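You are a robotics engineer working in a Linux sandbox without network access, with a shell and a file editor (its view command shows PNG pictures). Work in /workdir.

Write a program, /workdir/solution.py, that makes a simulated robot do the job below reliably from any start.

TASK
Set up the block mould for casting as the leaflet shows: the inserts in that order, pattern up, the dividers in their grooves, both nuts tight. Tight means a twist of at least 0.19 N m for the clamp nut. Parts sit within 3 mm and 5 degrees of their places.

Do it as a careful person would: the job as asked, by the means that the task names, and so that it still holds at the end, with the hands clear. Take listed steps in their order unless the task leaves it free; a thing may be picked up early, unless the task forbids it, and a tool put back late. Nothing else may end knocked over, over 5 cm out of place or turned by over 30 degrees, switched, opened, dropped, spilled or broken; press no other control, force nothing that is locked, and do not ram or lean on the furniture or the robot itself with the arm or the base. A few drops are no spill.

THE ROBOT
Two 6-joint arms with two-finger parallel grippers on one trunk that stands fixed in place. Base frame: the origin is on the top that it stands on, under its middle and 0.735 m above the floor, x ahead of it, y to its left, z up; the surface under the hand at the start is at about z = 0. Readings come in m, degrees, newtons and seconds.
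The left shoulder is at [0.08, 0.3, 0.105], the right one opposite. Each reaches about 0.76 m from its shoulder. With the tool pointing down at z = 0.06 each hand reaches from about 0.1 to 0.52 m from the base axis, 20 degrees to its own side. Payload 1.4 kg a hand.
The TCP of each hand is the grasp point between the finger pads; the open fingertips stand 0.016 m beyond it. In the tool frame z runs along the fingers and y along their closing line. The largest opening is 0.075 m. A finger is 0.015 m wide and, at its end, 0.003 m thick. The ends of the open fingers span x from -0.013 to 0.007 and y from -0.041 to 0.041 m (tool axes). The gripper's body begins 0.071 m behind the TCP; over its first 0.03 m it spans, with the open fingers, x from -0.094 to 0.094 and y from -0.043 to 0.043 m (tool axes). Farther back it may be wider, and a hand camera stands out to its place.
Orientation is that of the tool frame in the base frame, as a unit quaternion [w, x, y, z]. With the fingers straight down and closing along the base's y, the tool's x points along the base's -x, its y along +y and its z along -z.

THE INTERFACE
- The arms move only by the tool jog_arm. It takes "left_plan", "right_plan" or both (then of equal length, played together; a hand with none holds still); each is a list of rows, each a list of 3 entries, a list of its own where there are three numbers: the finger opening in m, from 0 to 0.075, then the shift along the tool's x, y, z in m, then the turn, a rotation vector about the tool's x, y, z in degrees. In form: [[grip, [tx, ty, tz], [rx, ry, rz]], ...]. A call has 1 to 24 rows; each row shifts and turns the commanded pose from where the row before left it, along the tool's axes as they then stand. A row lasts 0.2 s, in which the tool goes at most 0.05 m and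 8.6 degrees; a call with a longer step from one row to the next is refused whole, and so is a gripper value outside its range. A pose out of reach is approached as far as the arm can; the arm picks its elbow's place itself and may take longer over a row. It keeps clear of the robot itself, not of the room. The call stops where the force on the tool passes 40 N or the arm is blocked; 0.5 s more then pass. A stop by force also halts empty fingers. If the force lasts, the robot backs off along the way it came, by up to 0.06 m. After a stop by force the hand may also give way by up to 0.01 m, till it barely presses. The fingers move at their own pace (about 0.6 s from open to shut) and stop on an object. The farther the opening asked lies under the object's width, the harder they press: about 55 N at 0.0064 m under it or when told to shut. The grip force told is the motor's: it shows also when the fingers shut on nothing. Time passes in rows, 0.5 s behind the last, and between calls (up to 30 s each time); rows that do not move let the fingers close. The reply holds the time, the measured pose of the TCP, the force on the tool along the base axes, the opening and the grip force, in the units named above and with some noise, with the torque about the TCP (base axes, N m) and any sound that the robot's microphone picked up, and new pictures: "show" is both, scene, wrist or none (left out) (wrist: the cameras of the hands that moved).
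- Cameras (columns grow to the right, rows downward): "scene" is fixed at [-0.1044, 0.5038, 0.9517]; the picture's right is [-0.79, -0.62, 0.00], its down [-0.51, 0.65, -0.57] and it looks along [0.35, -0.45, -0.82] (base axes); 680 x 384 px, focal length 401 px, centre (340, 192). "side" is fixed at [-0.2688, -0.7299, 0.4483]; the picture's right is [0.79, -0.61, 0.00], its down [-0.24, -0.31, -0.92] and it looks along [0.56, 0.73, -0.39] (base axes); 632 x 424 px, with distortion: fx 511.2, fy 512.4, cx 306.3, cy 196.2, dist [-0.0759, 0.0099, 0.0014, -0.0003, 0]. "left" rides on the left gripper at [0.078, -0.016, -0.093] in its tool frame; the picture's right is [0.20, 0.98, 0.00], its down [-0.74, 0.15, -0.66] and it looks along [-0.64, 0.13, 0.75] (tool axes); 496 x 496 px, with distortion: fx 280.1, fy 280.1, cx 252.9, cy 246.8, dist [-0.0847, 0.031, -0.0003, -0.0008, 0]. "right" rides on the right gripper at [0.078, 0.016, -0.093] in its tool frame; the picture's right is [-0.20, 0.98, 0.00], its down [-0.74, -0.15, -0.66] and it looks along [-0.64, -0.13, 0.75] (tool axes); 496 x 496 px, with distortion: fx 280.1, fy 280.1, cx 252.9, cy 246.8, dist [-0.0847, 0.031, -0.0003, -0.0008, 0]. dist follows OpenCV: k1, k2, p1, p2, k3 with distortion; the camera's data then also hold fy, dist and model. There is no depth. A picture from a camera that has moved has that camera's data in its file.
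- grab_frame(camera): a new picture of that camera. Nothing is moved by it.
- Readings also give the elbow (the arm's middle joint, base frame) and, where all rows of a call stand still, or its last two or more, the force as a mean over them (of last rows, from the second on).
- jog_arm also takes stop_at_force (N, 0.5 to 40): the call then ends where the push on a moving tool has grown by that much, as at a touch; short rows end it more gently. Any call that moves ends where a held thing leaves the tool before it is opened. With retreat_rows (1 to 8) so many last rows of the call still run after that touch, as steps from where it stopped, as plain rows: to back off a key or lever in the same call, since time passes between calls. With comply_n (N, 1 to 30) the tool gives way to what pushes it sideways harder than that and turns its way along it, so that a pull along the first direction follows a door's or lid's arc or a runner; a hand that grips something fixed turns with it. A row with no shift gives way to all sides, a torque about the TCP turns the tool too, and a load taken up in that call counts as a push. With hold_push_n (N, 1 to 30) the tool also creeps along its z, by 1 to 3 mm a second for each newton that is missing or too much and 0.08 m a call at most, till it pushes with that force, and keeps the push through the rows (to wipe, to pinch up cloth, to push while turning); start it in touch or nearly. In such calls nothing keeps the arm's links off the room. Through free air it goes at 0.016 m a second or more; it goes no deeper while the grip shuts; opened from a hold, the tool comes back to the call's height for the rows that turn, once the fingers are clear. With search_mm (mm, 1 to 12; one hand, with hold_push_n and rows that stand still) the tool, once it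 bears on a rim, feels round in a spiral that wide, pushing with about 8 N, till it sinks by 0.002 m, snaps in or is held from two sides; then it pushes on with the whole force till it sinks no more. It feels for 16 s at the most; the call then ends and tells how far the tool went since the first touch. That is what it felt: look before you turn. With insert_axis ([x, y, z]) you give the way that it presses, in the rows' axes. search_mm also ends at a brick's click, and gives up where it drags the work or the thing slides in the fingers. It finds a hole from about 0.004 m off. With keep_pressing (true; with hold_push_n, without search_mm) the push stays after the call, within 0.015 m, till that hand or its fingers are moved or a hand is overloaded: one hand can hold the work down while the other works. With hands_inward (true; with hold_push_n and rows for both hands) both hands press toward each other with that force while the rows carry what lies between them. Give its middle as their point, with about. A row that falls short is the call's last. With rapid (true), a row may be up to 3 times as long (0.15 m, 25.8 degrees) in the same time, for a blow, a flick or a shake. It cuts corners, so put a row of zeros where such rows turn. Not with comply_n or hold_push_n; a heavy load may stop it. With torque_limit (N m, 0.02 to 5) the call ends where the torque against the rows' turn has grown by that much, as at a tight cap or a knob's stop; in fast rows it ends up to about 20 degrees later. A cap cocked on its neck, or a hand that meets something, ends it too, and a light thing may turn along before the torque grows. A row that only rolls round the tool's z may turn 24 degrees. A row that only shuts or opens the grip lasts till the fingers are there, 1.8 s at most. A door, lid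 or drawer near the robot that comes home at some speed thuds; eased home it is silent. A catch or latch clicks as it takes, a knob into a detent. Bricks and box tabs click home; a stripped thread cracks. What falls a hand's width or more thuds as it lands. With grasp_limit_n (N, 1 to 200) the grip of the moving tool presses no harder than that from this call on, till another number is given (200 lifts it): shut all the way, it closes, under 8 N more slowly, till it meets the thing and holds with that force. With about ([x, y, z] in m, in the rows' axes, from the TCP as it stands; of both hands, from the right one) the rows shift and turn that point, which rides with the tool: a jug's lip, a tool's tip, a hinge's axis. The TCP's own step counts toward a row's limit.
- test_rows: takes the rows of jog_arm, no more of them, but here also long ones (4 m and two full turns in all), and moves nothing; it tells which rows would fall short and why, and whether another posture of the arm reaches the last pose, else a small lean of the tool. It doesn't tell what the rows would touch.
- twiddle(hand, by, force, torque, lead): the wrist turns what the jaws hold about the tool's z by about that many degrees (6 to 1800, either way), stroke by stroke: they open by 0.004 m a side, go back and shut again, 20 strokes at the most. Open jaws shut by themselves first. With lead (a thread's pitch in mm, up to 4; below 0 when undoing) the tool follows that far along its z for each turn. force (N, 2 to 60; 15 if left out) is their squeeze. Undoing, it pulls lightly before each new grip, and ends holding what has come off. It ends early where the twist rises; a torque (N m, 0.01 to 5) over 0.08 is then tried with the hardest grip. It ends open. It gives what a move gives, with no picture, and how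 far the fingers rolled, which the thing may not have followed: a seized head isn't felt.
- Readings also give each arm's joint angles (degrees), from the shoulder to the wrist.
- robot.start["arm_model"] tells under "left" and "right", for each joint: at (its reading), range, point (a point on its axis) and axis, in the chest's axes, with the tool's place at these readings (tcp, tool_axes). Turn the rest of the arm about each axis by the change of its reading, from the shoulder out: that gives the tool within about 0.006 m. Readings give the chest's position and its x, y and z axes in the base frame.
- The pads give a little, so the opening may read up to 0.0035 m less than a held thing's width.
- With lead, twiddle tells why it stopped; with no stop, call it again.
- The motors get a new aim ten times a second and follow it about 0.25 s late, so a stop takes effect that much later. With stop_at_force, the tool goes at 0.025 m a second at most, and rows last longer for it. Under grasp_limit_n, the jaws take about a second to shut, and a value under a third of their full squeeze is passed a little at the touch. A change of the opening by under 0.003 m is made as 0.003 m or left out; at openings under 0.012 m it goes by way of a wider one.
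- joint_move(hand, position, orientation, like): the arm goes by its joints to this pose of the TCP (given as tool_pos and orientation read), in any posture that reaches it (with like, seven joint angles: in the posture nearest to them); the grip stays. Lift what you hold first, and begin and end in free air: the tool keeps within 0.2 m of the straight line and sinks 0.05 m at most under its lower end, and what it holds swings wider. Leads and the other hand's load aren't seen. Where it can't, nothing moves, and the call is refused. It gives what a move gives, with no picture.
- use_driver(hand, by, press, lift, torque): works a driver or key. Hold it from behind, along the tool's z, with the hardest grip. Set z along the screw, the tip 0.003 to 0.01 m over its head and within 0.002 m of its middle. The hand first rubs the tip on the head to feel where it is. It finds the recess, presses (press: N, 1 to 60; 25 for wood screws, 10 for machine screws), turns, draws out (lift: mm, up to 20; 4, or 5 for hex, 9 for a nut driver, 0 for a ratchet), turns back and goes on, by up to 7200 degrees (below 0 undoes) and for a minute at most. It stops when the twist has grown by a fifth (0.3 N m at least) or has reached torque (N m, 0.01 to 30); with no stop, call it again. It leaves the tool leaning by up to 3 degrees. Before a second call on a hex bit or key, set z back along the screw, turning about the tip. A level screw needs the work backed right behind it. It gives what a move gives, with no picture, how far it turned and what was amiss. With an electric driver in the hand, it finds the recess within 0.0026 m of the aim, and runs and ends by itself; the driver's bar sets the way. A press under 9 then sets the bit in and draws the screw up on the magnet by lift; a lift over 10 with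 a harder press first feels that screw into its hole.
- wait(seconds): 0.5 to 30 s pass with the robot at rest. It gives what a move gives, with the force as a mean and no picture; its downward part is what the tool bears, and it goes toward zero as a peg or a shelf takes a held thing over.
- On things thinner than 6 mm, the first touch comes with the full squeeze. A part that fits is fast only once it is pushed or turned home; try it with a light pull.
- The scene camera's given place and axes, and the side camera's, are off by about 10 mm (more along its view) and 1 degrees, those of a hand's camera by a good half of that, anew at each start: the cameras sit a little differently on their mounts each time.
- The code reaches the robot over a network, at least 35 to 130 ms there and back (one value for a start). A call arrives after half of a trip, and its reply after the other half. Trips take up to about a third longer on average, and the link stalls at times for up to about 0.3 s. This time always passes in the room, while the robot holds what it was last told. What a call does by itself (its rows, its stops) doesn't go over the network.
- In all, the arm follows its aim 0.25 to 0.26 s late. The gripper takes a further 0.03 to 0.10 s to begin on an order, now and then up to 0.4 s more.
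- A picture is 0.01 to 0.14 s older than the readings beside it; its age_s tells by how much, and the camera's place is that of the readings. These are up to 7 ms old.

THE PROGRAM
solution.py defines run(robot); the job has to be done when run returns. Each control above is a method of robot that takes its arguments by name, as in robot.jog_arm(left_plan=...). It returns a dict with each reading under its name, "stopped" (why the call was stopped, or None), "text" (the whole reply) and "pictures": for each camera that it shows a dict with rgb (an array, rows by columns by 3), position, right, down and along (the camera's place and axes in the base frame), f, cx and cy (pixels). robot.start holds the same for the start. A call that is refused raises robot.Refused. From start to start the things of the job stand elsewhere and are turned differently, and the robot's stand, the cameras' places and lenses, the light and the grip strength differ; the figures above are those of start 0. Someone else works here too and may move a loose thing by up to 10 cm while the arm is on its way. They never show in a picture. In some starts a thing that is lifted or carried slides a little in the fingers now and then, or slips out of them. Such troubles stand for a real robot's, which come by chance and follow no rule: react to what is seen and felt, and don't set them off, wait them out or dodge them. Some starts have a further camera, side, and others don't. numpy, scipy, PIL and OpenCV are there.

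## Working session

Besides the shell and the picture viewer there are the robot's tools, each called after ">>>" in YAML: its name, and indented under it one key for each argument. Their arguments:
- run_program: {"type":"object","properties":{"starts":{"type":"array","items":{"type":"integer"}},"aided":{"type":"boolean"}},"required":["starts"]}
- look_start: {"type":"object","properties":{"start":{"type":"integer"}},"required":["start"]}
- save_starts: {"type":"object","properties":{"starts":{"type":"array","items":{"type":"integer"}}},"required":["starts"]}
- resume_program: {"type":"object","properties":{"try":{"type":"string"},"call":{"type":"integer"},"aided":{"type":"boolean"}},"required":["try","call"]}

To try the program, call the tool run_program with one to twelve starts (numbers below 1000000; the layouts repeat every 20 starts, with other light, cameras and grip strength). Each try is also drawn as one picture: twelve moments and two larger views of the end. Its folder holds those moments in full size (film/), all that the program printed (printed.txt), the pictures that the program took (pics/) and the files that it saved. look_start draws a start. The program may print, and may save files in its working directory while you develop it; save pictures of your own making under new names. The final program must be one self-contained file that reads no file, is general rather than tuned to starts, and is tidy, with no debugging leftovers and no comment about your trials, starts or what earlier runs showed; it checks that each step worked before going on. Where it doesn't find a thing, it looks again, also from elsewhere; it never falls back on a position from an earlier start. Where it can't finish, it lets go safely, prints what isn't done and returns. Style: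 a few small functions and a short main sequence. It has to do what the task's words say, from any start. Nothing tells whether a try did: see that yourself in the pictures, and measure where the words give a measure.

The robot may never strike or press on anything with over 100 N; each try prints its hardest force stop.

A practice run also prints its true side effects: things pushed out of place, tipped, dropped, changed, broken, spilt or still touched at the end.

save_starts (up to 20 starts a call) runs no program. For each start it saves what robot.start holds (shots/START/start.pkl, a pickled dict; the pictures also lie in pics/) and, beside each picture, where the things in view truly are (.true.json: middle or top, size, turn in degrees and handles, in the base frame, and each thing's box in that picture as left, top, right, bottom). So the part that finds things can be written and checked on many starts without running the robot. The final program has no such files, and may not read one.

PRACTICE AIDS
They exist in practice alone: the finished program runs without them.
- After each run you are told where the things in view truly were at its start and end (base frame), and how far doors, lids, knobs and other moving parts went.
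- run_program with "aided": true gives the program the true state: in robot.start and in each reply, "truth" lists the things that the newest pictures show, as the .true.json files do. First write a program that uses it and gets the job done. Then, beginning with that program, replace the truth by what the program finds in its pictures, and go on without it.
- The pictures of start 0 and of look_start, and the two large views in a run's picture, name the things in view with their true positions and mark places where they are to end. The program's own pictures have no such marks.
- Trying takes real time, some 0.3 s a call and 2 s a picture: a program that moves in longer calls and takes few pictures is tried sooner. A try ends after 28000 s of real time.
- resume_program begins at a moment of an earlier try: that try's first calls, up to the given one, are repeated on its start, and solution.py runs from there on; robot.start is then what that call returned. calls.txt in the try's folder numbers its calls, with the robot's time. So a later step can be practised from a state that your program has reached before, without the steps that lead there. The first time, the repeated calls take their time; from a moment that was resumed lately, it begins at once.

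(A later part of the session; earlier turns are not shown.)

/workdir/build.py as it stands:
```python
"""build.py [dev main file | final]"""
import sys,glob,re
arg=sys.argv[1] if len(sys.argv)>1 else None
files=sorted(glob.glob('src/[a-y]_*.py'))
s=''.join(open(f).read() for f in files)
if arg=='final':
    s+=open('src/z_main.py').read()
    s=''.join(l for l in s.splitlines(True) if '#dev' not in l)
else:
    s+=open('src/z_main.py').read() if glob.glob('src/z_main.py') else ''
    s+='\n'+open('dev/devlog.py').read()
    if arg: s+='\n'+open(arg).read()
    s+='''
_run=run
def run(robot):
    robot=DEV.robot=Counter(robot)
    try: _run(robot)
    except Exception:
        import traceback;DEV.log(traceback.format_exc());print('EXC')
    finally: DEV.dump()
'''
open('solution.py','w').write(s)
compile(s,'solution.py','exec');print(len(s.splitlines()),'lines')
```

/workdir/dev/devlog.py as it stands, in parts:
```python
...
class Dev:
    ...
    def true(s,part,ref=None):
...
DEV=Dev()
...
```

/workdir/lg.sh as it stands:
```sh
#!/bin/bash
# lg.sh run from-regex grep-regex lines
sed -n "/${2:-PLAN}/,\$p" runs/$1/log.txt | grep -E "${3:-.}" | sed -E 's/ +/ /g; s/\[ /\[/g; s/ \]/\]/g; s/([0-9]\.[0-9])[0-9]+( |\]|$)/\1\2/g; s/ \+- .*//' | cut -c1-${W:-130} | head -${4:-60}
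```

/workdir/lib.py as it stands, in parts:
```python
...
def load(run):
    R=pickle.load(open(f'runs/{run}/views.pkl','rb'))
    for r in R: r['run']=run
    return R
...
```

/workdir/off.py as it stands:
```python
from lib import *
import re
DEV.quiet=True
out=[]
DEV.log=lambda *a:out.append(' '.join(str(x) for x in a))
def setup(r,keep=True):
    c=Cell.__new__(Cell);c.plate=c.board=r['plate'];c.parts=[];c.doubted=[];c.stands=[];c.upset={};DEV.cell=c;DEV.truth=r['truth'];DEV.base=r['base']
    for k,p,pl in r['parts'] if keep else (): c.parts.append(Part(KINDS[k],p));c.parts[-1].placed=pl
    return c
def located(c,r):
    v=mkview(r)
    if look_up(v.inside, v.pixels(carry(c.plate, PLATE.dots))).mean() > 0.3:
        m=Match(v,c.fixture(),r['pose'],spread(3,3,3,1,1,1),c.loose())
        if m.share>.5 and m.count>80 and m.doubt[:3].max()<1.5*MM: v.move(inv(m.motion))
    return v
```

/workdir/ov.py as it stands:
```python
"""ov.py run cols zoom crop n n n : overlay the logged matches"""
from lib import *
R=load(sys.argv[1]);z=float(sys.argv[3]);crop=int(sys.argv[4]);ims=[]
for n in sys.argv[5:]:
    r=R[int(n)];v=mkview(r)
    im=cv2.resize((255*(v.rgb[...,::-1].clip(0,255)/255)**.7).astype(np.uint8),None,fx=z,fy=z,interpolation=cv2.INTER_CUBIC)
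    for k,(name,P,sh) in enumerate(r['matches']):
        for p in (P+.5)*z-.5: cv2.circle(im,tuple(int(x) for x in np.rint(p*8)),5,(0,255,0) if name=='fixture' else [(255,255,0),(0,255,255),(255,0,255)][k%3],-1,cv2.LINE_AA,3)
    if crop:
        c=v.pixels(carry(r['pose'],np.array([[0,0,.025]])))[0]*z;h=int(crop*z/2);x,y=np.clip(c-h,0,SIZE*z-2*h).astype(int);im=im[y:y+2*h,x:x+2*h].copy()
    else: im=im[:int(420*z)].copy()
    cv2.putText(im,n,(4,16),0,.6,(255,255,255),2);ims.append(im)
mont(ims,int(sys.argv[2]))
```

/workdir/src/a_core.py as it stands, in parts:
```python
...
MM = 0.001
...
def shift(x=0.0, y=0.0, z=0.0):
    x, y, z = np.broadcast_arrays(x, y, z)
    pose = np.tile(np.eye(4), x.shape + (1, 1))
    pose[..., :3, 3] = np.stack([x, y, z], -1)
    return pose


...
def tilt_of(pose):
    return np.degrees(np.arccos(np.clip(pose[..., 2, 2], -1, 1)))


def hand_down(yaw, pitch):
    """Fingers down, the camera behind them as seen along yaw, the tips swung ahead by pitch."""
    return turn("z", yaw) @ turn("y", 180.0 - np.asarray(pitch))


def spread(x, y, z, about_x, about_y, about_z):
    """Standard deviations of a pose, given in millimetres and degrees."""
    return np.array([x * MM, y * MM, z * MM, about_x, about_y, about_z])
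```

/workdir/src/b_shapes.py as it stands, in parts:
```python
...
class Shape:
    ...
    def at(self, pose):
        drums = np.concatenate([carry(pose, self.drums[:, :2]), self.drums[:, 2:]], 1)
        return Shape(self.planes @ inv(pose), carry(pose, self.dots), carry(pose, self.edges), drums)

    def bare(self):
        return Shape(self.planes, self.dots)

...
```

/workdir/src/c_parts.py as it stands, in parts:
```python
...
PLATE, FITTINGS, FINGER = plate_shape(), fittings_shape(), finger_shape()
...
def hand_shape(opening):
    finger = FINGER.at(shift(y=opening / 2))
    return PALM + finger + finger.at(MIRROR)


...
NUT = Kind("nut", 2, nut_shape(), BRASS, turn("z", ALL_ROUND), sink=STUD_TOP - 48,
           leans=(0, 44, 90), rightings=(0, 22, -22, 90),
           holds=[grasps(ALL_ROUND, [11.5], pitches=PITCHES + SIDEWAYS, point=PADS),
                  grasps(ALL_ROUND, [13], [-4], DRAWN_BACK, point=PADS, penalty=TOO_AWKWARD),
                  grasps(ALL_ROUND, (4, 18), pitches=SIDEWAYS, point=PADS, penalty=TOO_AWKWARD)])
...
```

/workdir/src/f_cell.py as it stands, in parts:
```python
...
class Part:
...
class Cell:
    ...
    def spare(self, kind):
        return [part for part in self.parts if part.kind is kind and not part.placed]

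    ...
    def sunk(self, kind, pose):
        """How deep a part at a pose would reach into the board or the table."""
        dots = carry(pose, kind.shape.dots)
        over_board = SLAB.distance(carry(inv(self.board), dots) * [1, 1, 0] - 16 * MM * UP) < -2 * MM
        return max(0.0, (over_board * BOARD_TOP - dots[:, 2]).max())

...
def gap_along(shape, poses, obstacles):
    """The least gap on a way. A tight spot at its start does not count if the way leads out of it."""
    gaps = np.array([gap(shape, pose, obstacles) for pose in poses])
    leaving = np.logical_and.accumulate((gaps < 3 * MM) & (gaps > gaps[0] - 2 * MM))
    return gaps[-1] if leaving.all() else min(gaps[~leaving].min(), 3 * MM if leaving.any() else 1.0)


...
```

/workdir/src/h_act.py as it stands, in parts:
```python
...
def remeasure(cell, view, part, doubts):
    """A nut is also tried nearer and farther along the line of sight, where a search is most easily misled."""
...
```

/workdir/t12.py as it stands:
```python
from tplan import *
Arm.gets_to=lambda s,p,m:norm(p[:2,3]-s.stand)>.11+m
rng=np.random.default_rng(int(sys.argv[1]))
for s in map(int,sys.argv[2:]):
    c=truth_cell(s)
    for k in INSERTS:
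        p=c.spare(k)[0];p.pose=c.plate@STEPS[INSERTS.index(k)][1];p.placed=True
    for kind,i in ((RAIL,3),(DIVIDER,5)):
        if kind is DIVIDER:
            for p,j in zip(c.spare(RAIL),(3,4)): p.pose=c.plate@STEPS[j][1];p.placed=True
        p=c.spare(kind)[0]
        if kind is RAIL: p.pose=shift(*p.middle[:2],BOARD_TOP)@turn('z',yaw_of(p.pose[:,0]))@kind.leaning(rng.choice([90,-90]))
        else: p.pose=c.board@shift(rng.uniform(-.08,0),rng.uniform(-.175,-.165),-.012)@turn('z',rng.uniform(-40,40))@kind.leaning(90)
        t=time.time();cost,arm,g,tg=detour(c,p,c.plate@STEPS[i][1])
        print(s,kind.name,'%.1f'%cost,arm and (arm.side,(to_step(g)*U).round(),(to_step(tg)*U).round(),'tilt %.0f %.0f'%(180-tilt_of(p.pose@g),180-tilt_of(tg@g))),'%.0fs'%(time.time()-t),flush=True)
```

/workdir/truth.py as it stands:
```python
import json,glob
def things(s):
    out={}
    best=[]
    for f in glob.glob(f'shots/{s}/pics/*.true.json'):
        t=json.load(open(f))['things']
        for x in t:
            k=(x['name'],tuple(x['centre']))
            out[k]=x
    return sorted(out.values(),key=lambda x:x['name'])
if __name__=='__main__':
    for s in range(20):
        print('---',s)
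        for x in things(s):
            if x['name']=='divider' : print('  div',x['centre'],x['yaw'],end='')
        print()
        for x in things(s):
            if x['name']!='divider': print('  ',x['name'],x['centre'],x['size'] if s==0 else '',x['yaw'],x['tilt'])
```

```bash
cd /workdir && cat > t23.py <<'E'
from off import *
R=load('032_start68')
for n in (138,157,158,162,166,167):
    r=R[n];c=setup(r);v=located(c,r);p=min(c.spare(NUT),key=lambda p:norm(p.middle-r['pose'][:3,3]))
    pose,fit=remeasure(c,v,p,[spread(s, s, 2.5, 5, 5, 2.5) for s in (3, 8)])
    print(n,'%.2f'%fit,'tilt %.0f'%tilt_of(pose),'sunk %.1f'%(c.sunk(NUT,pose)*1e3),DEV.true(Part(NUT,pose)))
print(shift(*np.outer([.6,.8], [18 * MM, 36 * MM]), [-MM, 5 * MM])[:,:3,3])
print(gap_along(hand_shape(.03).bare(),shift(z=np.array([0,.01,.02,.05]))@shift(*c.plate[:3,3])@hand_down(0,0),PLATE.at(c.plate)))
E
python3 t23.py; python3 t12.py 0 9 13; sed -n 1,30p tplan.py
```

```text
138 0.85 tilt 15 sunk 1.5 TRUE [2.8 3.3 1.7] tilt 14
157 0.73 tilt 87 sunk 0.4 TRUE [3.1 3.1 0.2] tilt 90
158 0.71 tilt 88 sunk 0.6 TRUE [1.6 1.8 0.4] tilt 90
162 0.86 tilt 90 sunk 0.0 TRUE [ 2.4  2.5 -1.3] tilt 90
166 0.77 tilt 92 sunk 0.0 TRUE [-0.3  1.2 -2. ] tilt 90
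167 0.71 tilt 88 sunk 3.8 TRUE [ 2.1 -0.6  3.1] tilt 90
[[ 0.01  0.01 -0.  ]
 [ 0.02  0.03  0.01]]
0.003
9 rail 8.6 ('left', array([ 17., -51.,  20., -62., -79.,  79.]), array([335., 428.,  14.,  23., -13., 118.]), 'tilt 14 69') 1s
9 divider 8.4 ('right', array([  -0.,   14.,   24.,  100., -100.,   43.]), array([260., 120.,  10.,   0.,   0.,  90.]), 'tilt 44 46') 1s
13 rail 8.6 ('left', array([ 17., -30.,  20., -74., -62.,  62.]), array([251., 360.,  14.,  34.,  -0., 177.]), 'tilt 10 68') 1s
13 divider 7.7 ('right', array([ -0.,  15.,  38.,  96., -96.,  47.]), array([260., 120.,  10.,   0.,   0.,  90.]), 'tilt 38 52') 1s
from lib import *
exec(open('src/z_main.py').read())
from truth import things
DEV.log=lambda *a:None
def truth_cell(s,tr=None):
    class Rb: start=pickle.load(open('shots/%d/start.pkl'%s,'rb'))
    c=Cell(Rb);tr=tr or things(s)
    b=[t for t in tr if t['name']=='mould base'][0]['centre'];c.board=c.plate=shift(b[0],b[1],PLATE_TOP)
    for t in tr:
        if t['name'] in KN:
            k=KN[t['name']];c.parts.append(Part(k,shift(*t['centre'])@turn('z',t['yaw']+(-90 if k is RAIL else 90))@(turn('y',t['tilt']) if k is NUT else np.eye(4))@inv(k.middle)))
    return c
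if __name__=='__main__':
  for s in map(int,sys.argv[1:]):
    c=truth_cell(s);o=[];steps=list(STEPS);t0=time.time()
    while steps:
        k=steps[0][0];goals=c.plate@np.array([p for kk,p in steps if kk is k]);steps.pop(0)
        if not c.spare(k): o.append(k.name[:3]+':none');continue
        part=choose(c,k,goals);cost,arm,grasp,target=direct_move(c,part,goals[0]);w=''
        if arm is None:
            cost,arm,grasp,target=detour(c,part,goals[0])
            if arm is None: o.append(k.name[:3]+':FAIL');part.pose=goals[0];part.placed=True;continue
            w='%s%.0f>'%(arm.side[0],cost);part.pose=target if k is not NUT else shift(*target[:2,3],BOARD_TOP)
            cost,arm,grasp,target=direct_move(c,part,goals[0])
        o.append(k.name[:3]+':'+w+('%s%.0f'%(arm.side[0],cost) if arm else 'FAIL'));part.pose=goals[0];part.placed=True
        if k is NUT:
            part.placed=False;a,sw=best_sweep(c,part,goals[0]);part.placed=True;o[-1]+='(%s%d,%.0f)'%(a.side[0],len(sw)*8-8,180-tilt_of(sw[0]))
    print(s,' '.join(o),'%.0fs'%(time.time()-t0),flush=True)
```

```bash
cd /workdir && python3 build.py && cp -r src bak/src_033
```

```text
1885 lines
```

>>> run_program:
  starts: [108,112,114,107,102,106,104,100,119,115,110,109]
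  aided: true

```text
start 108: the program ran to its end; ended at 1505 s after 967 calls; force stops 0; side effects: none; picture: runs/033_start108/film.png
truly, at the start (base frame, m): flower insert middle [0.277, 0.255, 0.019], turned -13.0 degrees; pyramid insert middle [0.197, 0.481, 0.019], turned 20.0 degrees; ring insert middle [0.207, 0.036, 0.019], turned -93.0 degrees; grooved rail middle [0.352, 0.355, 0.029], turned -89.0 degrees; clamp bar middle [0.38, -0.24, 0.021], turned -91.0 degrees; grooved rail middle [0.448, 0.345, 0.029], turned -79.0 degrees; clamp bar middle [0.44, -0.24, 0.021], turned -89.0 degrees; divider middle [0.26, -0.155, 0.029], turned -90.0 degrees; divider middle [0.26, -0.2, 0.029], turned -90.0 degrees; divider middle [0.26, -0.245, 0.029], turned -90.0 degrees; divider middle [0.26, -0.29, 0.029], turned -90.0 degrees; clamp nut middle [0.146, -0.357, 0.013], turned -99.0 degrees; clamp nut middle [0.39, -0.4, 0.01], turned -10.0 degrees; mould base middle [0.33, 0.06, 0.045], turned -90.0 degrees; block mould work board middle [0.35, 0.06, 0.011], turned -90.0 degrees; leaflet middle [0.656, 0.045, 0.133], turned -90.0 degrees
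truly, at the end (base frame, m): flower insert middle [0.331, 0.117, 0.027], turned -90.0 degrees; pyramid insert middle [0.331, 0.061, 0.027], turned -90.0 degrees; ring insert middle [0.33, 0.005, 0.027], turned -90.0 degrees; grooved rail middle [0.367, 0.061, 0.042], turned 89.0 degrees; clamp bar middle [0.369, 0.06, 0.066], turned -91.0 degrees; grooved rail middle [0.294, 0.061, 0.042], turned -90.0 degrees; clamp bar middle [0.293, 0.061, 0.066], turned -91.0 degrees; divider middle [0.332, 0.145, 0.042], turned -91.0 degrees; divider middle [0.331, 0.089, 0.042], turned -91.0 degrees; divider middle [0.329, -0.023, 0.042], turned -91.0 degrees; divider middle [0.33, 0.033, 0.042], turned -90.0 degrees; clamp nut middle [0.292, 0.061, 0.078], turned 57.0 degrees; clamp nut middle [0.368, 0.06, 0.078], turned 68.0 degrees
The mould is set up.

start 112: the program ran to its end; ended at 1609 s after 902 calls; force stops 0; side effects: none; picture: runs/033_start112/film.png
truly, at the start (base frame, m): flower insert middle [0.216, 0.362, 0.018], turned -37.0 degrees; pyramid insert middle [0.207, 0.279, 0.016], turned -11.0 degrees; ring insert middle [0.192, 0.189, 0.014], turned 137.0 degrees; grooved rail middle [0.378, 0.376, 0.029], turned 100.0 degrees; clamp bar middle [0.43, -0.34, 0.021], turned -91.0 degrees; grooved rail middle [0.568, 0.246, 0.029], turned 22.0 degrees; clamp bar middle [0.49, -0.34, 0.021], turned -89.0 degrees; divider middle [0.31, -0.255, 0.029], turned -90.0 degrees; divider middle [0.31, -0.3, 0.029], turned -90.0 degrees; divider middle [0.31, -0.345, 0.029], turned -90.0 degrees; divider middle [0.31, -0.39, 0.029], turned -90.0 degrees; clamp nut middle [0.282, -0.151, 0.017], turned -95.0 degrees; clamp nut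 middle [0.364, -0.499, 0.011], turned 59.0 degrees; block mould work board middle [0.4, -0.04, 0.011], turned -90.0 degrees; mould base middle [0.38, -0.04, 0.045], turned -90.0 degrees; leaflet middle [0.7, -0.057, 0.133], turned -92.0 degrees
truly, at the end (base frame, m): flower insert middle [0.381, 0.017, 0.027], turned 0.0 degrees; pyramid insert middle [0.381, -0.039, 0.027], turned -90.0 degrees; ring insert middle [0.381, -0.094, 0.027], turned 0.0 degrees; grooved rail middle [0.417, -0.038, 0.042], turned 90.0 degrees; clamp bar middle [0.343, -0.039, 0.066], turned -90.0 degrees; grooved rail middle [0.344, -0.038, 0.042], turned -90.0 degrees; clamp bar middle [0.419, -0.038, 0.066], turned 90.0 degrees; divider middle [0.38, -0.067, 0.042], turned -90.0 degrees; divider middle [0.379, -0.011, 0.042], turned -90.0 degrees; divider middle [0.38, 0.045, 0.042], turned -90.0 degrees; divider middle [0.38, -0.122, 0.042], turned -90.0 degrees; clamp nut middle [0.342, -0.039, 0.078], turned -117.0 degrees; clamp nut middle [0.418, -0.039, 0.078], turned -153.0 degrees
The mould is set up.

start 114: the program ran to its end; ended at 1376 s after 1044 calls; force stops 0; side effects: none; picture: runs/033_start114/film.png
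truly, at the start (base frame, m): flower insert middle [0.176, 0.491, 0.019], turned -179.0 degrees; pyramid insert middle [0.15, 0.338, 0.014], turned 93.0 degrees; ring insert middle [0.203, 0.051, 0.019], turned 122.0 degrees; grooved rail middle [0.316, 0.39, 0.029], turned 39.0 degrees; clamp bar middle [0.38, -0.24, 0.021], turned -91.0 degrees; grooved rail middle [0.497, 0.377, 0.029], turned 91.0 degrees; clamp bar middle [0.44, -0.24, 0.021], turned -89.0 degrees; divider middle [0.26, -0.155, 0.029], turned -90.0 degrees; divider middle [0.26, -0.2, 0.029], turned -90.0 degrees; divider middle [0.26, -0.245, 0.029], turned -90.0 degrees; divider middle [0.26, -0.29, 0.029], turned -90.0 degrees; clamp nut middle [0.201, -0.379, 0.017], turned 77.0 degrees; clamp nut middle [0.294, -0.399, 0.012], turned -42.0 degrees; mould base middle [0.33, 0.06, 0.045], turned -90.0 degrees; block mould work board middle [0.35, 0.06, 0.011], turned -90.0 degrees; leaflet middle [0.657, 0.094, 0.133], turned -90.0 degrees
truly, at the end (base frame, m): flower insert middle [0.331, 0.117, 0.027], turned 0.0 degrees; pyramid insert middle [0.331, 0.061, 0.027], turned -90.0 degrees; ring insert middle [0.33, 0.004, 0.027], turned 90.0 degrees; grooved rail middle [0.294, 0.06, 0.042], turned -90.0 degrees; clamp bar middle [0.368, 0.06, 0.066], turned -90.0 degrees; grooved rail middle [0.367, 0.06, 0.042], turned 90.0 degrees; clamp bar middle [0.293, 0.06, 0.066], turned -90.0 degrees; divider middle [0.331, 0.145, 0.042], turned -90.0 degrees; divider middle [0.331, 0.089, 0.042], turned -90.0 degrees; divider middle [0.33, -0.023, 0.042], turned -90.0 degrees; divider middle [0.331, 0.033, 0.042], turned -90.0 degrees; clamp nut middle [0.292, 0.061, 0.078], turned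 165.0 degrees; clamp nut middle [0.368, 0.061, 0.078], turned 26.0 degrees
The mould is set up.

start 107: the program ran to its end; ended at 1593 s after 899 calls; force stops 0; side effects: none; picture: runs/033_start107/film.png
truly, at the start (base frame, m): flower insert middle [0.228, 0.5, 0.019], turned 36.0 degrees; pyramid insert middle [0.167, 0.325, 0.018], turned 155.0 degrees; ring insert middle [0.199, 0.125, 0.019], turned 173.0 degrees; grooved rail middle [0.333, 0.451, 0.029], turned -104.0 degrees; clamp bar middle [0.38, -0.14, 0.021], turned -91.0 degrees; grooved rail middle [0.498, 0.492, 0.029], turned 90.0 degrees; clamp bar middle [0.44, -0.14, 0.021], turned -89.0 degrees; divider middle [0.26, -0.055, 0.029], turned -90.0 degrees; divider middle [0.26, -0.1, 0.029], turned -90.0 degrees; divider middle [0.26, -0.145, 0.029], turned -90.0 degrees; divider middle [0.26, -0.19, 0.029], turned -90.0 degrees; clamp nut middle [0.092, 0.04, 0.008], turned -4.0 degrees; clamp nut middle [0.399, -0.302, 0.011], turned 177.0 degrees; mould base middle [0.33, 0.16, 0.045], turned -90.0 degrees; block mould work board middle [0.35, 0.16, 0.011], turned -90.0 degrees; leaflet middle [0.648, 0.065, 0.133], turned -89.0 degrees
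truly, at the end (base frame, m): flower insert middle [0.329, 0.217, 0.027], turned 180.0 degrees; pyramid insert middle [0.33, 0.16, 0.027], turned -180.0 degrees; ring insert middle [0.33, 0.104, 0.027], turned 180.0 degrees; grooved rail middle [0.366, 0.16, 0.042], turned 90.0 degrees; clamp bar middle [0.368, 0.161, 0.066], turned -90.0 degrees; grooved rail middle [0.293, 0.16, 0.042], turned -90.0 degrees; clamp bar middle [0.291, 0.16, 0.066], turned -90.0 degrees; divider middle [0.33, 0.244, 0.042], turned -90.0 degrees; divider middle [0.33, 0.188, 0.042], turned -90.0 degrees; divider middle [0.33, 0.132, 0.042], turned -90.0 degrees; divider middle [0.33, 0.076, 0.042], turned -90.0 degrees; clamp nut middle [0.368, 0.16, 0.078], turned 75.0 degrees; clamp nut middle [0.292, 0.16, 0.078], turned -88.0 degrees; mould base middle [0.33, 0.16, 0.045], turned -90.0 degrees; block mould work board middle [0.35, 0.16, 0.011], turned -90.0 degrees
The mould is set up.

start 102: the program ran to its end; ended at 1545 s after 1000 calls; force stops 0; side effects: none; picture: runs/033_start102/film.png
truly, at the start (base frame, m): flower insert middle [0.163, 0.191, 0.01], turned -86.0 degrees; pyramid insert middle [0.227, 0.343, 0.019], turned -43.0 degrees; ring insert middle [0.216, 0.429, 0.018], turned -146.0 degrees; grooved rail middle [0.405, 0.275, 0.029], turned -104.0 degrees; clamp bar middle [0.43, -0.29, 0.021], turned -91.0 degrees; grooved rail middle [0.561, 0.309, 0.029], turned -101.0 degrees; clamp bar middle [0.49, -0.29, 0.021], turned -89.0 degrees; divider middle [0.31, -0.205, 0.029], turned -90.0 degrees; divider middle [0.31, -0.25, 0.029], turned -90.0 degrees; divider middle [0.31, -0.295, 0.029], turned -90.0 degrees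; divider middle [0.31, -0.34, 0.029], turned -90.0 degrees; clamp nut middle [0.222, -0.371, 0.017], turned -88.0 degrees; clamp nut middle [0.342, -0.4, 0.017], turned -90.0 degrees; mould base middle [0.38, 0.01, 0.045], turned -90.0 degrees; block mould work board middle [0.4, 0.01, 0.011], turned -90.0 degrees; leaflet middle [0.705, 0.01, 0.133], turned -90.0 degrees
truly, at the end (base frame, m): flower insert middle [0.381, 0.065, 0.027], turned 180.0 degrees; pyramid insert middle [0.381, 0.009, 0.027], turned -90.0 degrees; ring insert middle [0.381, -0.047, 0.027], turned 0.0 degrees; grooved rail middle [0.417, 0.008, 0.042], turned 90.0 degrees; clamp bar middle [0.418, 0.008, 0.066], turned -90.0 degrees; grooved rail middle [0.344, 0.009, 0.042], turned -90.0 degrees; clamp bar middle [0.342, 0.009, 0.066], turned -90.0 degrees; divider middle [0.38, 0.093, 0.042], turned -90.0 degrees; divider middle [0.381, 0.037, 0.042], turned -90.0 degrees; divider middle [0.381, -0.075, 0.042], turned -90.0 degrees; divider middle [0.381, -0.019, 0.042], turned -90.0 degrees; clamp nut middle [0.343, 0.009, 0.078], turned -94.0 degrees; clamp nut middle [0.419, 0.009, 0.078], turned -100.0 degrees
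The mould is set up.

start 106: the program ran to its end; ended at 1558 s after 922 calls; force stops 0; side effects: none; picture: runs/033_start106/film.png
truly, at the start (base frame, m): flower insert middle [0.263, 0.05, 0.019], turned 117.0 degrees; pyramid insert middle [0.127, 0.111, 0.01], turned -106.0 degrees; ring insert middle [0.217, 0.312, 0.018], turned 162.0 degrees; grooved rail middle [0.558, 0.231, 0.029], turned -95.0 degrees; clamp bar middle [0.43, -0.39, 0.021], turned -91.0 degrees; grooved rail middle [0.488, 0.155, 0.029], turned 88.0 degrees; clamp bar middle [0.49, -0.39, 0.021], turned -89.0 degrees; divider middle [0.31, -0.305, 0.029], turned -90.0 degrees; divider middle [0.31, -0.35, 0.029], turned -90.0 degrees; divider middle [0.31, -0.395, 0.029], turned -90.0 degrees; divider middle [0.31, -0.44, 0.029], turned -90.0 degrees; clamp nut middle [0.306, -0.257, 0.017], turned 5.0 degrees; clamp nut middle [0.367, -0.339, 0.017], turned -97.0 degrees; block mould work board middle [0.4, -0.09, 0.011], turned -90.0 degrees; mould base middle [0.38, -0.09, 0.045], turned -90.0 degrees; leaflet middle [0.698, -0.129, 0.133], turned -89.0 degrees
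truly, at the end (base frame, m): flower insert middle [0.38, -0.034, 0.027], turned 90.0 degrees; pyramid insert middle [0.38, -0.09, 0.027], turned 0.0 degrees; ring insert middle [0.38, -0.146, 0.027], turned 90.0 degrees; grooved rail middle [0.343, -0.09, 0.042], turned -90.0 degrees; clamp bar middle [0.341, -0.09, 0.066], turned 90.0 degrees; grooved rail middle [0.416, -0.091, 0.042], turned 90.0 degrees; clamp bar middle [0.418, -0.09, 0.066], turned 90.0 degrees; divider middle [0.38, -0.006, 0.042], turned -90.0 degrees; divider middle [0.38, -0.174, 0.042], turned -90.0 degrees; divider middle [0.38, -0.118, 0.042], turned -90.0 degrees; divider middle [0.38, -0.062, 0.042], turned -90.0 degrees; clamp nut middle [0.341, -0.09, 0.078], turned -176.0 degrees; clamp nut middle [0.417, -0.09, 0.078], turned -83.0 degrees
The mould is set up.

start 104: the program ran to its end; ended at 1567 s after 947 calls; force stops 0; side effects: none; picture: runs/033_start104/film.png
truly, at the start (base frame, m): flower insert middle [0.215, 0.085, 0.017], turned 64.0 degrees; pyramid insert middle [0.27, 0.285, 0.019], turned 101.0 degrees; ring insert middle [0.308, 0.15, 0.019], turned -151.0 degrees; grooved rail middle [0.409, 0.276, 0.029], turned 81.0 degrees; clamp bar middle [0.43, -0.39, 0.021], turned -91.0 degrees; grooved rail middle [0.51, 0.222, 0.029], turned 76.0 degrees; clamp bar middle [0.49, -0.39, 0.021], turned -89.0 degrees; divider middle [0.31, -0.305, 0.029], turned -90.0 degrees; divider middle [0.31, -0.35, 0.029], turned -90.0 degrees; divider middle [0.31, -0.395, 0.029], turned -90.0 degrees; divider middle [0.31, -0.44, 0.029], turned -90.0 degrees; clamp nut middle [0.186, -0.466, 0.008], turned -102.0 degrees; clamp nut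 middle [0.579, -0.393, 0.017], turned -4.0 degrees; mould base middle [0.38, -0.09, 0.045], turned -90.0 degrees; block mould work board middle [0.4, -0.09, 0.011], turned -90.0 degrees
truly, at the end (base frame, m): flower insert middle [0.379, -0.034, 0.027], turned -90.0 degrees; pyramid insert middle [0.379, -0.09, 0.027], turned 90.0 degrees; ring insert middle [0.379, -0.146, 0.027], turned -90.0 degrees; grooved rail middle [0.415, -0.09, 0.042], turned 90.0 degrees; clamp bar middle [0.34, -0.09, 0.066], turned 90.0 degrees; grooved rail middle [0.342, -0.09, 0.042], turned -90.0 degrees; clamp bar middle [0.417, -0.09, 0.066], turned 90.0 degrees; divider middle [0.378, -0.062, 0.042], turned -90.0 degrees; divider middle [0.378, -0.117, 0.042], turned -90.0 degrees; divider middle [0.378, -0.174, 0.042], turned -90.0 degrees; divider middle [0.378, -0.006, 0.042], turned -90.0 degrees; clamp nut middle [0.34, -0.09, 0.078], turned 56.0 degrees; clamp nut middle [0.416, -0.09, 0.078], turned -23.0 degrees
The mould is set up.

start 100: the program ran to its end; ended at 1560 s after 988 calls; force stops 0; side effects: none; picture: runs/033_start100/film.png
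truly, at the start (base frame, m): flower insert middle [0.171, 0.205, 0.019], turned -82.0 degrees; pyramid insert middle [0.162, 0.373, 0.017], turned 146.0 degrees; ring insert middle [0.15, -0.075, 0.014], turned 90.0 degrees; grooved rail middle [0.341, 0.423, 0.029], turned -85.0 degrees; clamp bar middle [0.38, -0.29, 0.021], turned -91.0 degrees; grooved rail middle [0.506, 0.352, 0.029], turned 165.0 degrees; clamp bar middle [0.44, -0.29, 0.021], turned -89.0 degrees; divider middle [0.26, -0.205, 0.029], turned -90.0 degrees; divider middle [0.26, -0.25, 0.029], turned -90.0 degrees; divider middle [0.26, -0.295, 0.029], turned -90.0 degrees; divider middle [0.26, -0.34, 0.029], turned -90.0 degrees; clamp nut middle [0.16, -0.415, 0.01], turned 81.0 degrees; clamp nut middle [0.355, -0.449, 0.011], turned -164.0 degrees; mould base middle [0.33, 0.01, 0.045], turned -90.0 degrees; block mould work board middle [0.35, 0.01, 0.011], turned -90.0 degrees; leaflet middle [0.653, -0.005, 0.133], turned -90.0 degrees
truly, at the end (base frame, m): flower insert middle [0.33, 0.065, 0.027], turned 180.0 degrees; pyramid insert middle [0.33, 0.01, 0.027], turned -91.0 degrees; ring insert middle [0.33, -0.047, 0.027], turned 90.0 degrees; grooved rail middle [0.293, 0.009, 0.042], turned -90.0 degrees; clamp bar middle [0.368, 0.009, 0.066], turned -90.0 degrees; grooved rail middle [0.366, 0.009, 0.042], turned 90.0 degrees; clamp bar middle [0.291, 0.009, 0.066], turned -90.0 degrees; divider middle [0.33, 0.093, 0.042], turned -90.0 degrees; divider middle [0.328, -0.075, 0.042], turned -91.0 degrees; divider middle [0.329, -0.018, 0.042], turned -91.0 degrees; divider middle [0.329, 0.037, 0.042], turned -90.0 degrees; clamp nut middle [0.291, 0.01, 0.078],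 turned -13.0 degrees; clamp nut middle [0.367, 0.009, 0.078], turned -23.0 degrees
The mould is set up.

start 119: the program ran to its end; ended at 1420 s after 840 calls; force stops 0; side effects: none; picture: runs/033_start119/film.png
truly, at the start (base frame, m): flower insert middle [0.259, 0.256, 0.019], turned 99.0 degrees; pyramid insert middle [0.333, 0.341, 0.019], turned 173.0 degrees; ring insert middle [0.125, 0.092, 0.01], turned 170.0 degrees; grooved rail middle [0.417, 0.248, 0.029], turned 73.0 degrees; clamp bar middle [0.43, -0.39, 0.021], turned -91.0 degrees; grooved rail middle [0.533, 0.209, 0.029], turned 116.0 degrees; clamp bar middle [0.49, -0.39, 0.021], turned -89.0 degrees; divider middle [0.31, -0.305, 0.029], turned -90.0 degrees; divider middle [0.31, -0.35, 0.029], turned -90.0 degrees; divider middle [0.31, -0.395, 0.029], turned -90.0 degrees; divider middle [0.31, -0.44, 0.029], turned -90.0 degrees; clamp nut middle [0.318, -0.509, 0.017], turned -58.0 degrees; clamp nut middle [0.374, -0.394, 0.017], turned -42.0 degrees; block mould work board middle [0.4, -0.09, 0.011], turned -90.0 degrees; mould base middle [0.38, -0.09, 0.045], turned -90.0 degrees; leaflet middle [0.714, -0.106, 0.133], turned -90.0 degrees
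truly, at the end (base frame, m): flower insert middle [0.381, -0.033, 0.027], turned 0.0 degrees; pyramid insert middle [0.38, -0.089, 0.027], turned 180.0 degrees; ring insert middle [0.38, -0.145, 0.027], turned 90.0 degrees; grooved rail middle [0.343, -0.089, 0.042], turned -90.0 degrees; clamp bar middle [0.342, -0.089, 0.066], turned 90.0 degrees; grooved rail middle [0.416, -0.09, 0.042], turned 90.0 degrees; clamp bar middle [0.418, -0.09, 0.066], turned 90.0 degrees; divider middle [0.379, -0.174, 0.042], turned -90.0 degrees; divider middle [0.38, -0.061, 0.042], turned -90.0 degrees; divider middle [0.381, -0.117, 0.042], turned -90.0 degrees; divider middle [0.38, -0.005, 0.042], turned -91.0 degrees; clamp nut middle [0.418, -0.09, 0.078], turned -68.0 degrees; clamp nut middle [0.342, -0.089, 0.078], turned -138.0 degrees
The mould is set up.

start 115: the program ran to its end; ended at 1473 s after 837 calls; force stops 0; side effects: none; picture: runs/033_start115/film.png
truly, at the start (base frame, m): flower insert middle [0.327, 0.254, 0.019], turned 32.0 degrees; pyramid insert middle [0.226, 0.339, 0.019], turned 80.0 degrees; ring insert middle [0.245, -0.106, 0.019], turned -124.0 degrees; grooved rail middle [0.402, 0.255, 0.029], turned -89.0 degrees; clamp bar middle [0.43, -0.34, 0.021], turned -91.0 degrees; grooved rail middle [0.514, 0.199, 0.029], turned 130.0 degrees; clamp bar middle [0.49, -0.34, 0.021], turned -89.0 degrees; divider middle [0.31, -0.255, 0.029], turned -90.0 degrees; divider middle [0.31, -0.3, 0.029], turned -90.0 degrees; divider middle [0.31, -0.345, 0.029], turned -90.0 degrees; divider middle [0.31, -0.39, 0.029], turned -90.0 degrees; clamp nut middle [0.223, -0.513, 0.013], turned 6.0 degrees; clamp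 nut middle [0.447, -0.486, 0.017], turned -76.0 degrees; block mould work board middle [0.4, -0.04, 0.011], turned -90.0 degrees; mould base middle [0.38, -0.04, 0.045], turned -90.0 degrees; leaflet middle [0.707, -0.075, 0.133], turned -90.0 degrees
truly, at the end (base frame, m): flower insert middle [0.38, 0.016, 0.027], turned -90.0 degrees; pyramid insert middle [0.38, -0.04, 0.027], turned 0.0 degrees; ring insert middle [0.38, -0.096, 0.027], turned 0.0 degrees; grooved rail middle [0.343, -0.04, 0.042], turned -90.0 degrees; clamp bar middle [0.342, -0.041, 0.066], turned -90.0 degrees; grooved rail middle [0.416, -0.041, 0.042], turned 90.0 degrees; clamp bar middle [0.418, -0.039, 0.066], turned 90.0 degrees; divider middle [0.379, -0.125, 0.042], turned -90.0 degrees; divider middle [0.379, -0.068, 0.042], turned -90.0 degrees; divider middle [0.38, 0.044, 0.042], turned -90.0 degrees; divider middle [0.38, -0.012, 0.042], turned -90.0 degrees; clamp nut middle [0.341, -0.04, 0.078], turned 116.0 degrees; clamp nut middle [0.417, -0.04, 0.078], turned -54.0 degrees
The mould is set up.

start 110: the program ran to its end; ended at 792 s after 430 calls; force stops 0; side effects: none; picture: runs/033_start110/film.png
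truly, at the start (base frame, m): flower insert middle [0.272, 0.506, 0.019], turned 50.0 degrees; pyramid insert middle [0.177, 0.547, 0.019], turned 117.0 degrees; ring insert middle [0.212, 0.037, 0.019], turned 41.0 degrees; grooved rail middle [0.352, 0.405, 0.029], turned -89.0 degrees; clamp bar middle [0.38, -0.19, 0.021], turned -91.0 degrees; grooved rail middle [0.411, 0.372, 0.029], turned 94.0 degrees; clamp bar middle [0.44, -0.19, 0.021], turned -89.0 degrees; divider middle [0.26, -0.105, 0.029], turned -90.0 degrees; divider middle [0.26, -0.15, 0.029], turned -90.0 degrees; divider middle [0.26, -0.195, 0.029], turned -90.0 degrees; divider middle [0.26, -0.24, 0.029], turned -90.0 degrees; clamp nut middle [0.206, -0.278, 0.017], turned -95.0 degrees; clamp nut middle [0.377, -0.334, 0.017], turned -54.0 degrees; mould base middle [0.33, 0.11, 0.045], turned -90.0 degrees; block mould work board middle [0.35, 0.11, 0.011], turned -90.0 degrees; leaflet middle [0.652, 0.069, 0.133], turned -89.0 degrees
truly, at the end (base frame, m): flower insert middle [0.331, 0.167, 0.027], turned 0.0 degrees; pyramid insert middle [0.331, 0.111, 0.027], turned 90.0 degrees; ring insert middle [0.33, 0.054, 0.027], turned 0.0 degrees; grooved rail middle [0.352, 0.405, 0.029], turned -89.0 degrees; clamp bar middle [0.38, -0.19, 0.021], turned -91.0 degrees; grooved rail middle [0.367, 0.111, 0.042], turned 90.0 degrees; clamp bar middle [0.44, -0.19, 0.021], turned -89.0 degrees; divider middle [0.26, -0.105, 0.029], turned -90.0 degrees; divider middle [0.26, -0.15, 0.029], turned -90.0 degrees; divider middle [0.26, -0.195, 0.029], turned -90.0 degrees; divider middle [0.26, -0.24, 0.029], turned -90.0 degrees; clamp nut middle [0.206, -0.278, 0.017], turned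 -95.0 degrees; clamp nut middle [0.377, -0.334, 0.017], turned -54.0 degrees; mould base middle [0.33, 0.11, 0.045], turned -90.0 degrees
Stopped: the rail could not be placed. Not done: seating a rail, seating a divider, seating a divider, seating a divider, seating a divider, seating a clamp bar, seating a clamp bar, seating a nut, seating a nut, tightening a nut, tightening a nut.

start 109: the program ran to its end; ended at 1414 s after 813 calls; force stops 0; side effects: none; picture: runs/033_start109/film.png
truly, at the start (base frame, m): flower insert middle [0.224, 0.365, 0.019], turned 9.0 degrees; pyramid insert middle [0.221, 0.477, 0.019], turned -32.0 degrees; ring insert middle [0.209, 0.243, 0.016], turned -169.0 degrees; grooved rail middle [0.425, 0.399, 0.029], turned -94.0 degrees; clamp bar middle [0.43, -0.24, 0.021], turned -91.0 degrees; grooved rail middle [0.567, 0.343, 0.029], turned -23.0 degrees; clamp bar middle [0.49, -0.24, 0.021], turned -89.0 degrees; divider middle [0.31, -0.155, 0.029], turned -90.0 degrees; divider middle [0.31, -0.2, 0.029], turned -90.0 degrees; divider middle [0.31, -0.245, 0.029], turned -90.0 degrees; divider middle [0.31, -0.29, 0.029], turned -90.0 degrees; clamp nut middle [0.221, -0.4, 0.01], turned 97.0 degrees; clamp nut middle [0.381, -0.331, 0.017], turned 138.0 degrees; mould base middle [0.38, 0.06, 0.045], turned -90.0 degrees; block mould work board middle [0.4, 0.06, 0.011], turned -90.0 degrees; leaflet middle [0.705, 0.06, 0.133], turned -90.0 degrees
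truly, at the end (base frame, m): flower insert middle [0.381, 0.117, 0.027], turned -180.0 degrees; pyramid insert middle [0.381, 0.061, 0.027], turned 0.0 degrees; ring insert middle [0.381, 0.005, 0.027], turned 90.0 degrees; grooved rail middle [0.417, 0.061, 0.042], turned 90.0 degrees; clamp bar middle [0.418, 0.06, 0.066], turned -90.0 degrees; grooved rail middle [0.344, 0.061, 0.042], turned -90.0 degrees; clamp bar middle [0.342, 0.06, 0.066], turned -90.0 degrees; divider middle [0.381, 0.145, 0.042], turned -90.0 degrees; divider middle [0.382, 0.089, 0.042], turned -90.0 degrees; divider middle [0.381, 0.033, 0.042], turned -90.0 degrees; divider middle [0.381, -0.023, 0.042], turned -90.0 degrees; clamp nut middle [0.342, 0.061, 0.078], turned -169.0 degrees; clamp nut middle [0.418, 0.061, 0.078], turned 145.0 degrees
The mould is set up.
```

```bash
cd /workdir; W=170 ./lg.sh 033_start110 'CHECKPOINT 4' '^ *(PLAN|TROUBLE|seen|inspect|pick|closed|jog|slide)' 30; for d in runs/033_*; do echo $d $(grep -c RETRY $d/log.txt) retries $(grep -c 'PLAN.*False' $d/log.txt) detours; grep -E 'TROUBLE|SOUND|OUT OF' $d/log.txt | cut -c1-110 | sort | uniq -c | head -5; done
```

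```text
PLAN rail (True, 'right', array([-2. , 6.43, 37.46, 115.82, 115.82, -21.4]), array([298.23, 105.16, 21.5 , 0. , 0. , 178.3]))
 slide [0. 35. -0. 0. 0. 0.] 0.5 0.6
 slide [-0. 30. 0. -0. 0. 0.] 0.4 0.5
 slide [-0. 39. -0. -0. 0. -0.] 0.5 0.5
 slide [0. -56. -0. -0. 0. -0.] 0.5 0.5
 slide [-0. 8. 0. 0. 0. 0.] 0.4 0.4
 slide [-0. -52. -0. -0. 0. 0.] 0.5 0.5
 slide [-4. -62. -0. 0. 0. 180.] 0.5 0.5
 slide [0. 59. 0. -0. -0. 0.] 0.5 0.5
 slide [-0. 44. 0. 0. 0. 0.] 0.5 0.5
 inspect v61 fit 0.3 [] tilt 4 [20. -16. 3. 1. 0. -3.] TRUE [43.6 821.1 16.1] tilt 0 dyaw -45.1
TROUBLE the rail is not where it was TRUE [69.2 824.9 18.] tilt 0 dyaw -48.2
 slide [0. 10. 0. -0. -0. 0.] 0.5 0.5
 slide [0. 16. -0. 0. -0. 0.] 0.4 0.5
 slide [-0. 53. 0. -0. 0. -0.] 0.6 0.5
 slide [-0. -25. -0. -0. 0. 0.] 0.6 0.5
 seen v63 rail 0.6 0.4 tilt 2 0 TRUE [-107.6 833.6 22.2] tilt 0 dyaw 116.8
PLAN rail (False, 'right', array([-2. , -23.79, 36.54, -107.28, 107.28, 33.8]), array([221.69, 227.4 , 9.5 , 0. , 0. , -1.6]))
 slide [-0. -48. -0. 0. -0. -0.] 0.7 0.6
 slide [-0. 50. -0. 0. 0. -0.] 0.4 0.5
 slide [0. -51. -0. 0. 0. 0.] 0.7 0.6
 slide [0. -44. 0. -0. 0. 0.] 0.5 0.5
 slide [0. -47. 0. 0. -0. -0.] 0.4 0.5
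 slide [0. 12. -0. -0. 0. -0.] 0.5 0.5
 slide [0. 45. 0. 0. 0. -0.] 0.5 0.5
 inspect v64 fit 0.3 [] tilt 2 [4. 0. 1. -1. -0. -2.] TRUE [-106.5 836.9 19.2] tilt 0 dyaw 118.5
TROUBLE the rail is not where it was TRUE [-107.6 833.6 20.1] tilt 0 dyaw 116.8
 slide [-0. -15. -0. 0. -0. -0.] 0.6 0.6
 slide [-0. 39. 0. 0. 0. 0.] 0.6 0.6
 slide [0. -52. 0. -0. -0. -0.] 0.6 0.5
runs/033_start100 0 retries 3 detours
      1 TROUBLE the way is not clear TRUE [ 0.9 -0.6 -0.4] tilt 12 dyaw 0.0
runs/033_start102 0 retries 1 detours
      1 TROUBLE the ring insert is not where it was TRUE [-18.3  54.3  -9.8] tilt 0 dyaw 10.7
runs/033_start104 1 retries 2 detours
      1 TROUBLE a pose is out of reach TRUE [0.3 0.2 2.2] tilt 0 dyaw 0.0
      1 TROUBLE the way is not clear TRUE [ -31.2   24.5 -117. ] tilt 0 dyaw -9.4
runs/033_start106 3 retries 2 detours
      1 TROUBLE the pyramid insert is not where it was TRUE [ -8.8 -32.9   3.6] tilt 0 dyaw -0.8
runs/033_start107 3 retries 1 detours
      1 TROUBLE the way is not clear TRUE [ -8.5  24.8 -90.5] tilt 0 dyaw 13.4
runs/033_start108 0 retries 3 detours
runs/033_start109 1 retries 1 detours
runs/033_start110 0 retries 9 detours
      1 TROUBLE the rail cannot be reached TRUE [-160.7  861.8   24.6] tilt 0 dyaw 86.7
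      1 TROUBLE the rail cannot be reached TRUE [-212.9  850.2   14.3] tilt 0 dyaw -52.8
      1 TROUBLE the rail is not where it was TRUE [ 69.2 824.9  18. ] tilt 0 dyaw -48.2
      1 TROUBLE the rail is not where it was TRUE [-107.6  833.6   20.1] tilt 0 dyaw 116.8
      1 TROUBLE the rail is not where it was TRUE [-13.3 781.9  19.5] tilt 0 dyaw 143.8
runs/033_start112 2 retries 3 detours
      1 TROUBLE the flower insert is not where it was TRUE [-55.6  39.7  -7.9] tilt 0 dyaw 0.7
runs/033_start114 0 retries 2 detours
      1   OUT OF REACH left [ 29.75 -36.2  128.62  80.98   1.95  10.74] ["n: row 7 (row 7: the arm would meet the robo
runs/033_start115 1 retries 1 detours
runs/033_start119 2 retries 0 detours
```

```bash
cd /workdir && W=170 ./lg.sh 033_start110 'BEARINGS' '^ *(KNOWN rail|seen v[0-9]+ rail|PLAN rail|TROUBLE)' 50 | cut -c1-120; python3 ov.py 033_start110 4 1 0 $(grep -E 'seen v[0-9]+ rail' runs/033_start110/log.txt | awk '{print substr($2,2)}' | uniq | head -8)
```

```text
 seen v7 rail 0.9 0.8 tilt 1 0 TRUE [-2.4 -4.8 1.3] tilt 0 dyaw -0.5
 seen v9 rail 0.5 0.3 tilt 1 1 TRUE [-44.3 -68.4 4.1] tilt 0 dyaw 53.1
 seen v10 rail 0.5 0.3 tilt 0 1 TRUE [-33.2 -14.5 0.3] tilt 0 dyaw -28.2
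 seen v10 rail 0.4 0.2 tilt 0 1 TRUE [0.2 106.2 0.3] tilt 0 dyaw -50.6
 seen v11 rail 0.5 0.4 tilt 1 0 TRUE [-30.5 12.2 1.9] tilt 0 dyaw -21.1
 seen v11 rail 0.5 0.3 tilt 1 2 TRUE [17.8 -36.4 1.1] tilt 0 dyaw 22.8
 seen v21 rail 0.5 0.3 tilt 2 0 TRUE [13.9 1111.6 11.4] tilt 0 dyaw 154.0
 seen v21 rail 0.6 0.4 tilt 4 0 TRUE [-135.7 1088. 12.1] tilt 0 dyaw -49.9
 seen v22 rail 0.6 0.4 tilt 2 0 TRUE [165.8 1082.3 6.] tilt 0 dyaw 129.8
 seen v23 rail 0.7 0.5 tilt 3 0 TRUE [113.2 1085.9 7.4] tilt 0 dyaw -44.2
 seen v23 rail 0.6 0.3 tilt 2 0 TRUE [-31.4 1092.4 10.8] tilt 0 dyaw -57.4
 seen v27 rail 0.5 0.3 tilt 2 0 TRUE [-11.5 1083.2 9.4] tilt 0 dyaw 121.7
 seen v27 rail 0.6 0.4 tilt 2 0 TRUE [-24.7 1174.6 10.5] tilt 0 dyaw -44.0
KNOWN rail 0.8 tilt 1 TRUE [-2.4 -4.8 1.3] tilt 0 dyaw -0.5
KNOWN rail 0.5 tilt 3 TRUE [113.2 1085.9 7.4] tilt 0 dyaw -44.2
PLAN rail (True, 'left', array([-2. , 2.69, 37.4 , 123.66, 123.66, -7.5]), array([374.2 , 102.99, 21.5 , 0. , 0. , -1.6]
PLAN rail (True, 'right', array([-2. , 6.43, 37.46, 115.82, 115.82, -21.4]), array([298.23, 105.16, 21.5 , 0. , 0. , 178
TROUBLE the rail is not where it was TRUE [69.2 824.9 18.] tilt 0 dyaw -48.2
 seen v63 rail 0.6 0.4 tilt 2 0 TRUE [-107.6 833.6 22.2] tilt 0 dyaw 116.8
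PLAN rail (False, 'right', array([-2. , -23.79, 36.54, -107.28, 107.28, 33.8]), array([221.69, 227.4 , 9.5 , 0. , 0. , -
TROUBLE the rail is not where it was TRUE [-107.6 833.6 20.1] tilt 0 dyaw 116.8
 seen v66 rail 0.5 0.4 tilt 2 0 TRUE [-13.3 781.9 19.8] tilt 0 dyaw 143.8
PLAN rail (False, 'right', array([-2. , -22.17, 37.12, -111.63, 111.63, 27.8]), array([221.69, 227.4 , 9.5 , 0. , 0. , -
TROUBLE the rail is not where it was TRUE [-13.3 781.9 19.5] tilt 0 dyaw 143.8
 seen v69 rail 0.4 0.3 tilt 0 0 TRUE [-42.6 857.2 19.5] tilt 0 dyaw 147.1
 seen v69 rail 0.6 0.4 tilt 1 0 TRUE [-189.9 850. 23.4] tilt 0 dyaw 121.7
PLAN rail (False, 'right', array([-2. , -53.26, 35.73, -102.8 , 102.8 , 39.4]), array([223.4 , 287.37, 9.5 , 0. , 0. , -
TROUBLE the rail is not where it was TRUE [-189.9 850. 21.9] tilt 0 dyaw 121.7
 seen v72 rail 0.5 0.4 tilt 91 0 TRUE [-48.3 805.5 40.3] tilt 0 dyaw 40.5
PLAN rail (False, 'right', array([17.05, -60.6 , 20. , 62.08, -79.46, -79.4]), array([298.18, 337.16, 14.37, -23.3 , -13
TROUBLE the rail is not where it was TRUE [-48.3 805.5 26.] tilt 0 dyaw 40.5
 seen v75 rail 0.7 0.5 tilt 2 0 TRUE [-185.7 845.4 24.9] tilt 0 dyaw 122.5
PLAN rail (False, 'right', array([-2. , -53.26, 35.73, -102.8 , 102.8 , 39.4]), array([223.4 , 287.37, 9.5 , 0. , 0. , -
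TROUBLE the rail is not where it was TRUE [-185.7 845.4 21.4] tilt 0 dyaw 122.5
 seen v78 rail 0.5 0.4 tilt 4 0 TRUE [-56.3 806.9 26.9] tilt 0 dyaw -30.9
PLAN rail (True, 'right', array([-2. , 22.17, 37.12, 111.63, 111.63, -27.8]), array([298.23, 105.16, 21.5 , 0. , 0. , 17
TROUBLE the rail is not where it was TRUE [-56.3 806.9 14.3] tilt 0 dyaw -30.9
 seen v81 rail 0.6 0.4 tilt 2 0 TRUE [-185.2 844.3 20.] tilt 0 dyaw 122.7
PLAN rail (False, 'right', array([-2. , -71.26, 35.73, -102.8 , 102.8 , 39.4]), array([223.4 , 287.37, 9.5 , 0. , 0. , -
TROUBLE the rail is not where it was TRUE [-185.2 844.3 19.2] tilt 0 dyaw 122.7
 seen v85 rail 0.4 0.2 tilt 2 0 TRUE [-40.1 839.3 19.9] tilt 0 dyaw 146.7
PLAN rail (False, 'right', array([-2. , -22.17, 37.12, -111.63, 111.63, 27.8]), array([221.69, 227.4 , 9.5 , 0. , 0. , -
TROUBLE the rail is not where it was TRUE [-40.1 839.3 19.5] tilt 0 dyaw 146.7
 seen v88 rail 0.5 0.4 tilt 1 0 TRUE [-147.1 843.6 27.5] tilt 0 dyaw -53.9
PLAN rail (True, 'right', array([-2. , 71.26, 35.73, 102.8 , 102.8 , -39.4]), array([298.23, 105.16, 21.5 , 0. , 0. , 17
TROUBLE the rail is not where it was TRUE [-147.1 843.6 22.4] tilt 0 dyaw -53.9
 seen v93 rail 0.6 0.3 tilt 4 0 TRUE [-212.9 850.2 30.4] tilt 0 dyaw -52.8
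 seen v93 rail 0.5 0.3 tilt 3 0 TRUE [-34.7 840.1 25.3] tilt 0 dyaw -29.2
PLAN rail None
TROUBLE the rail cannot be reached TRUE [-212.9 850.2 14.3] tilt 0 dyaw -52.8
```

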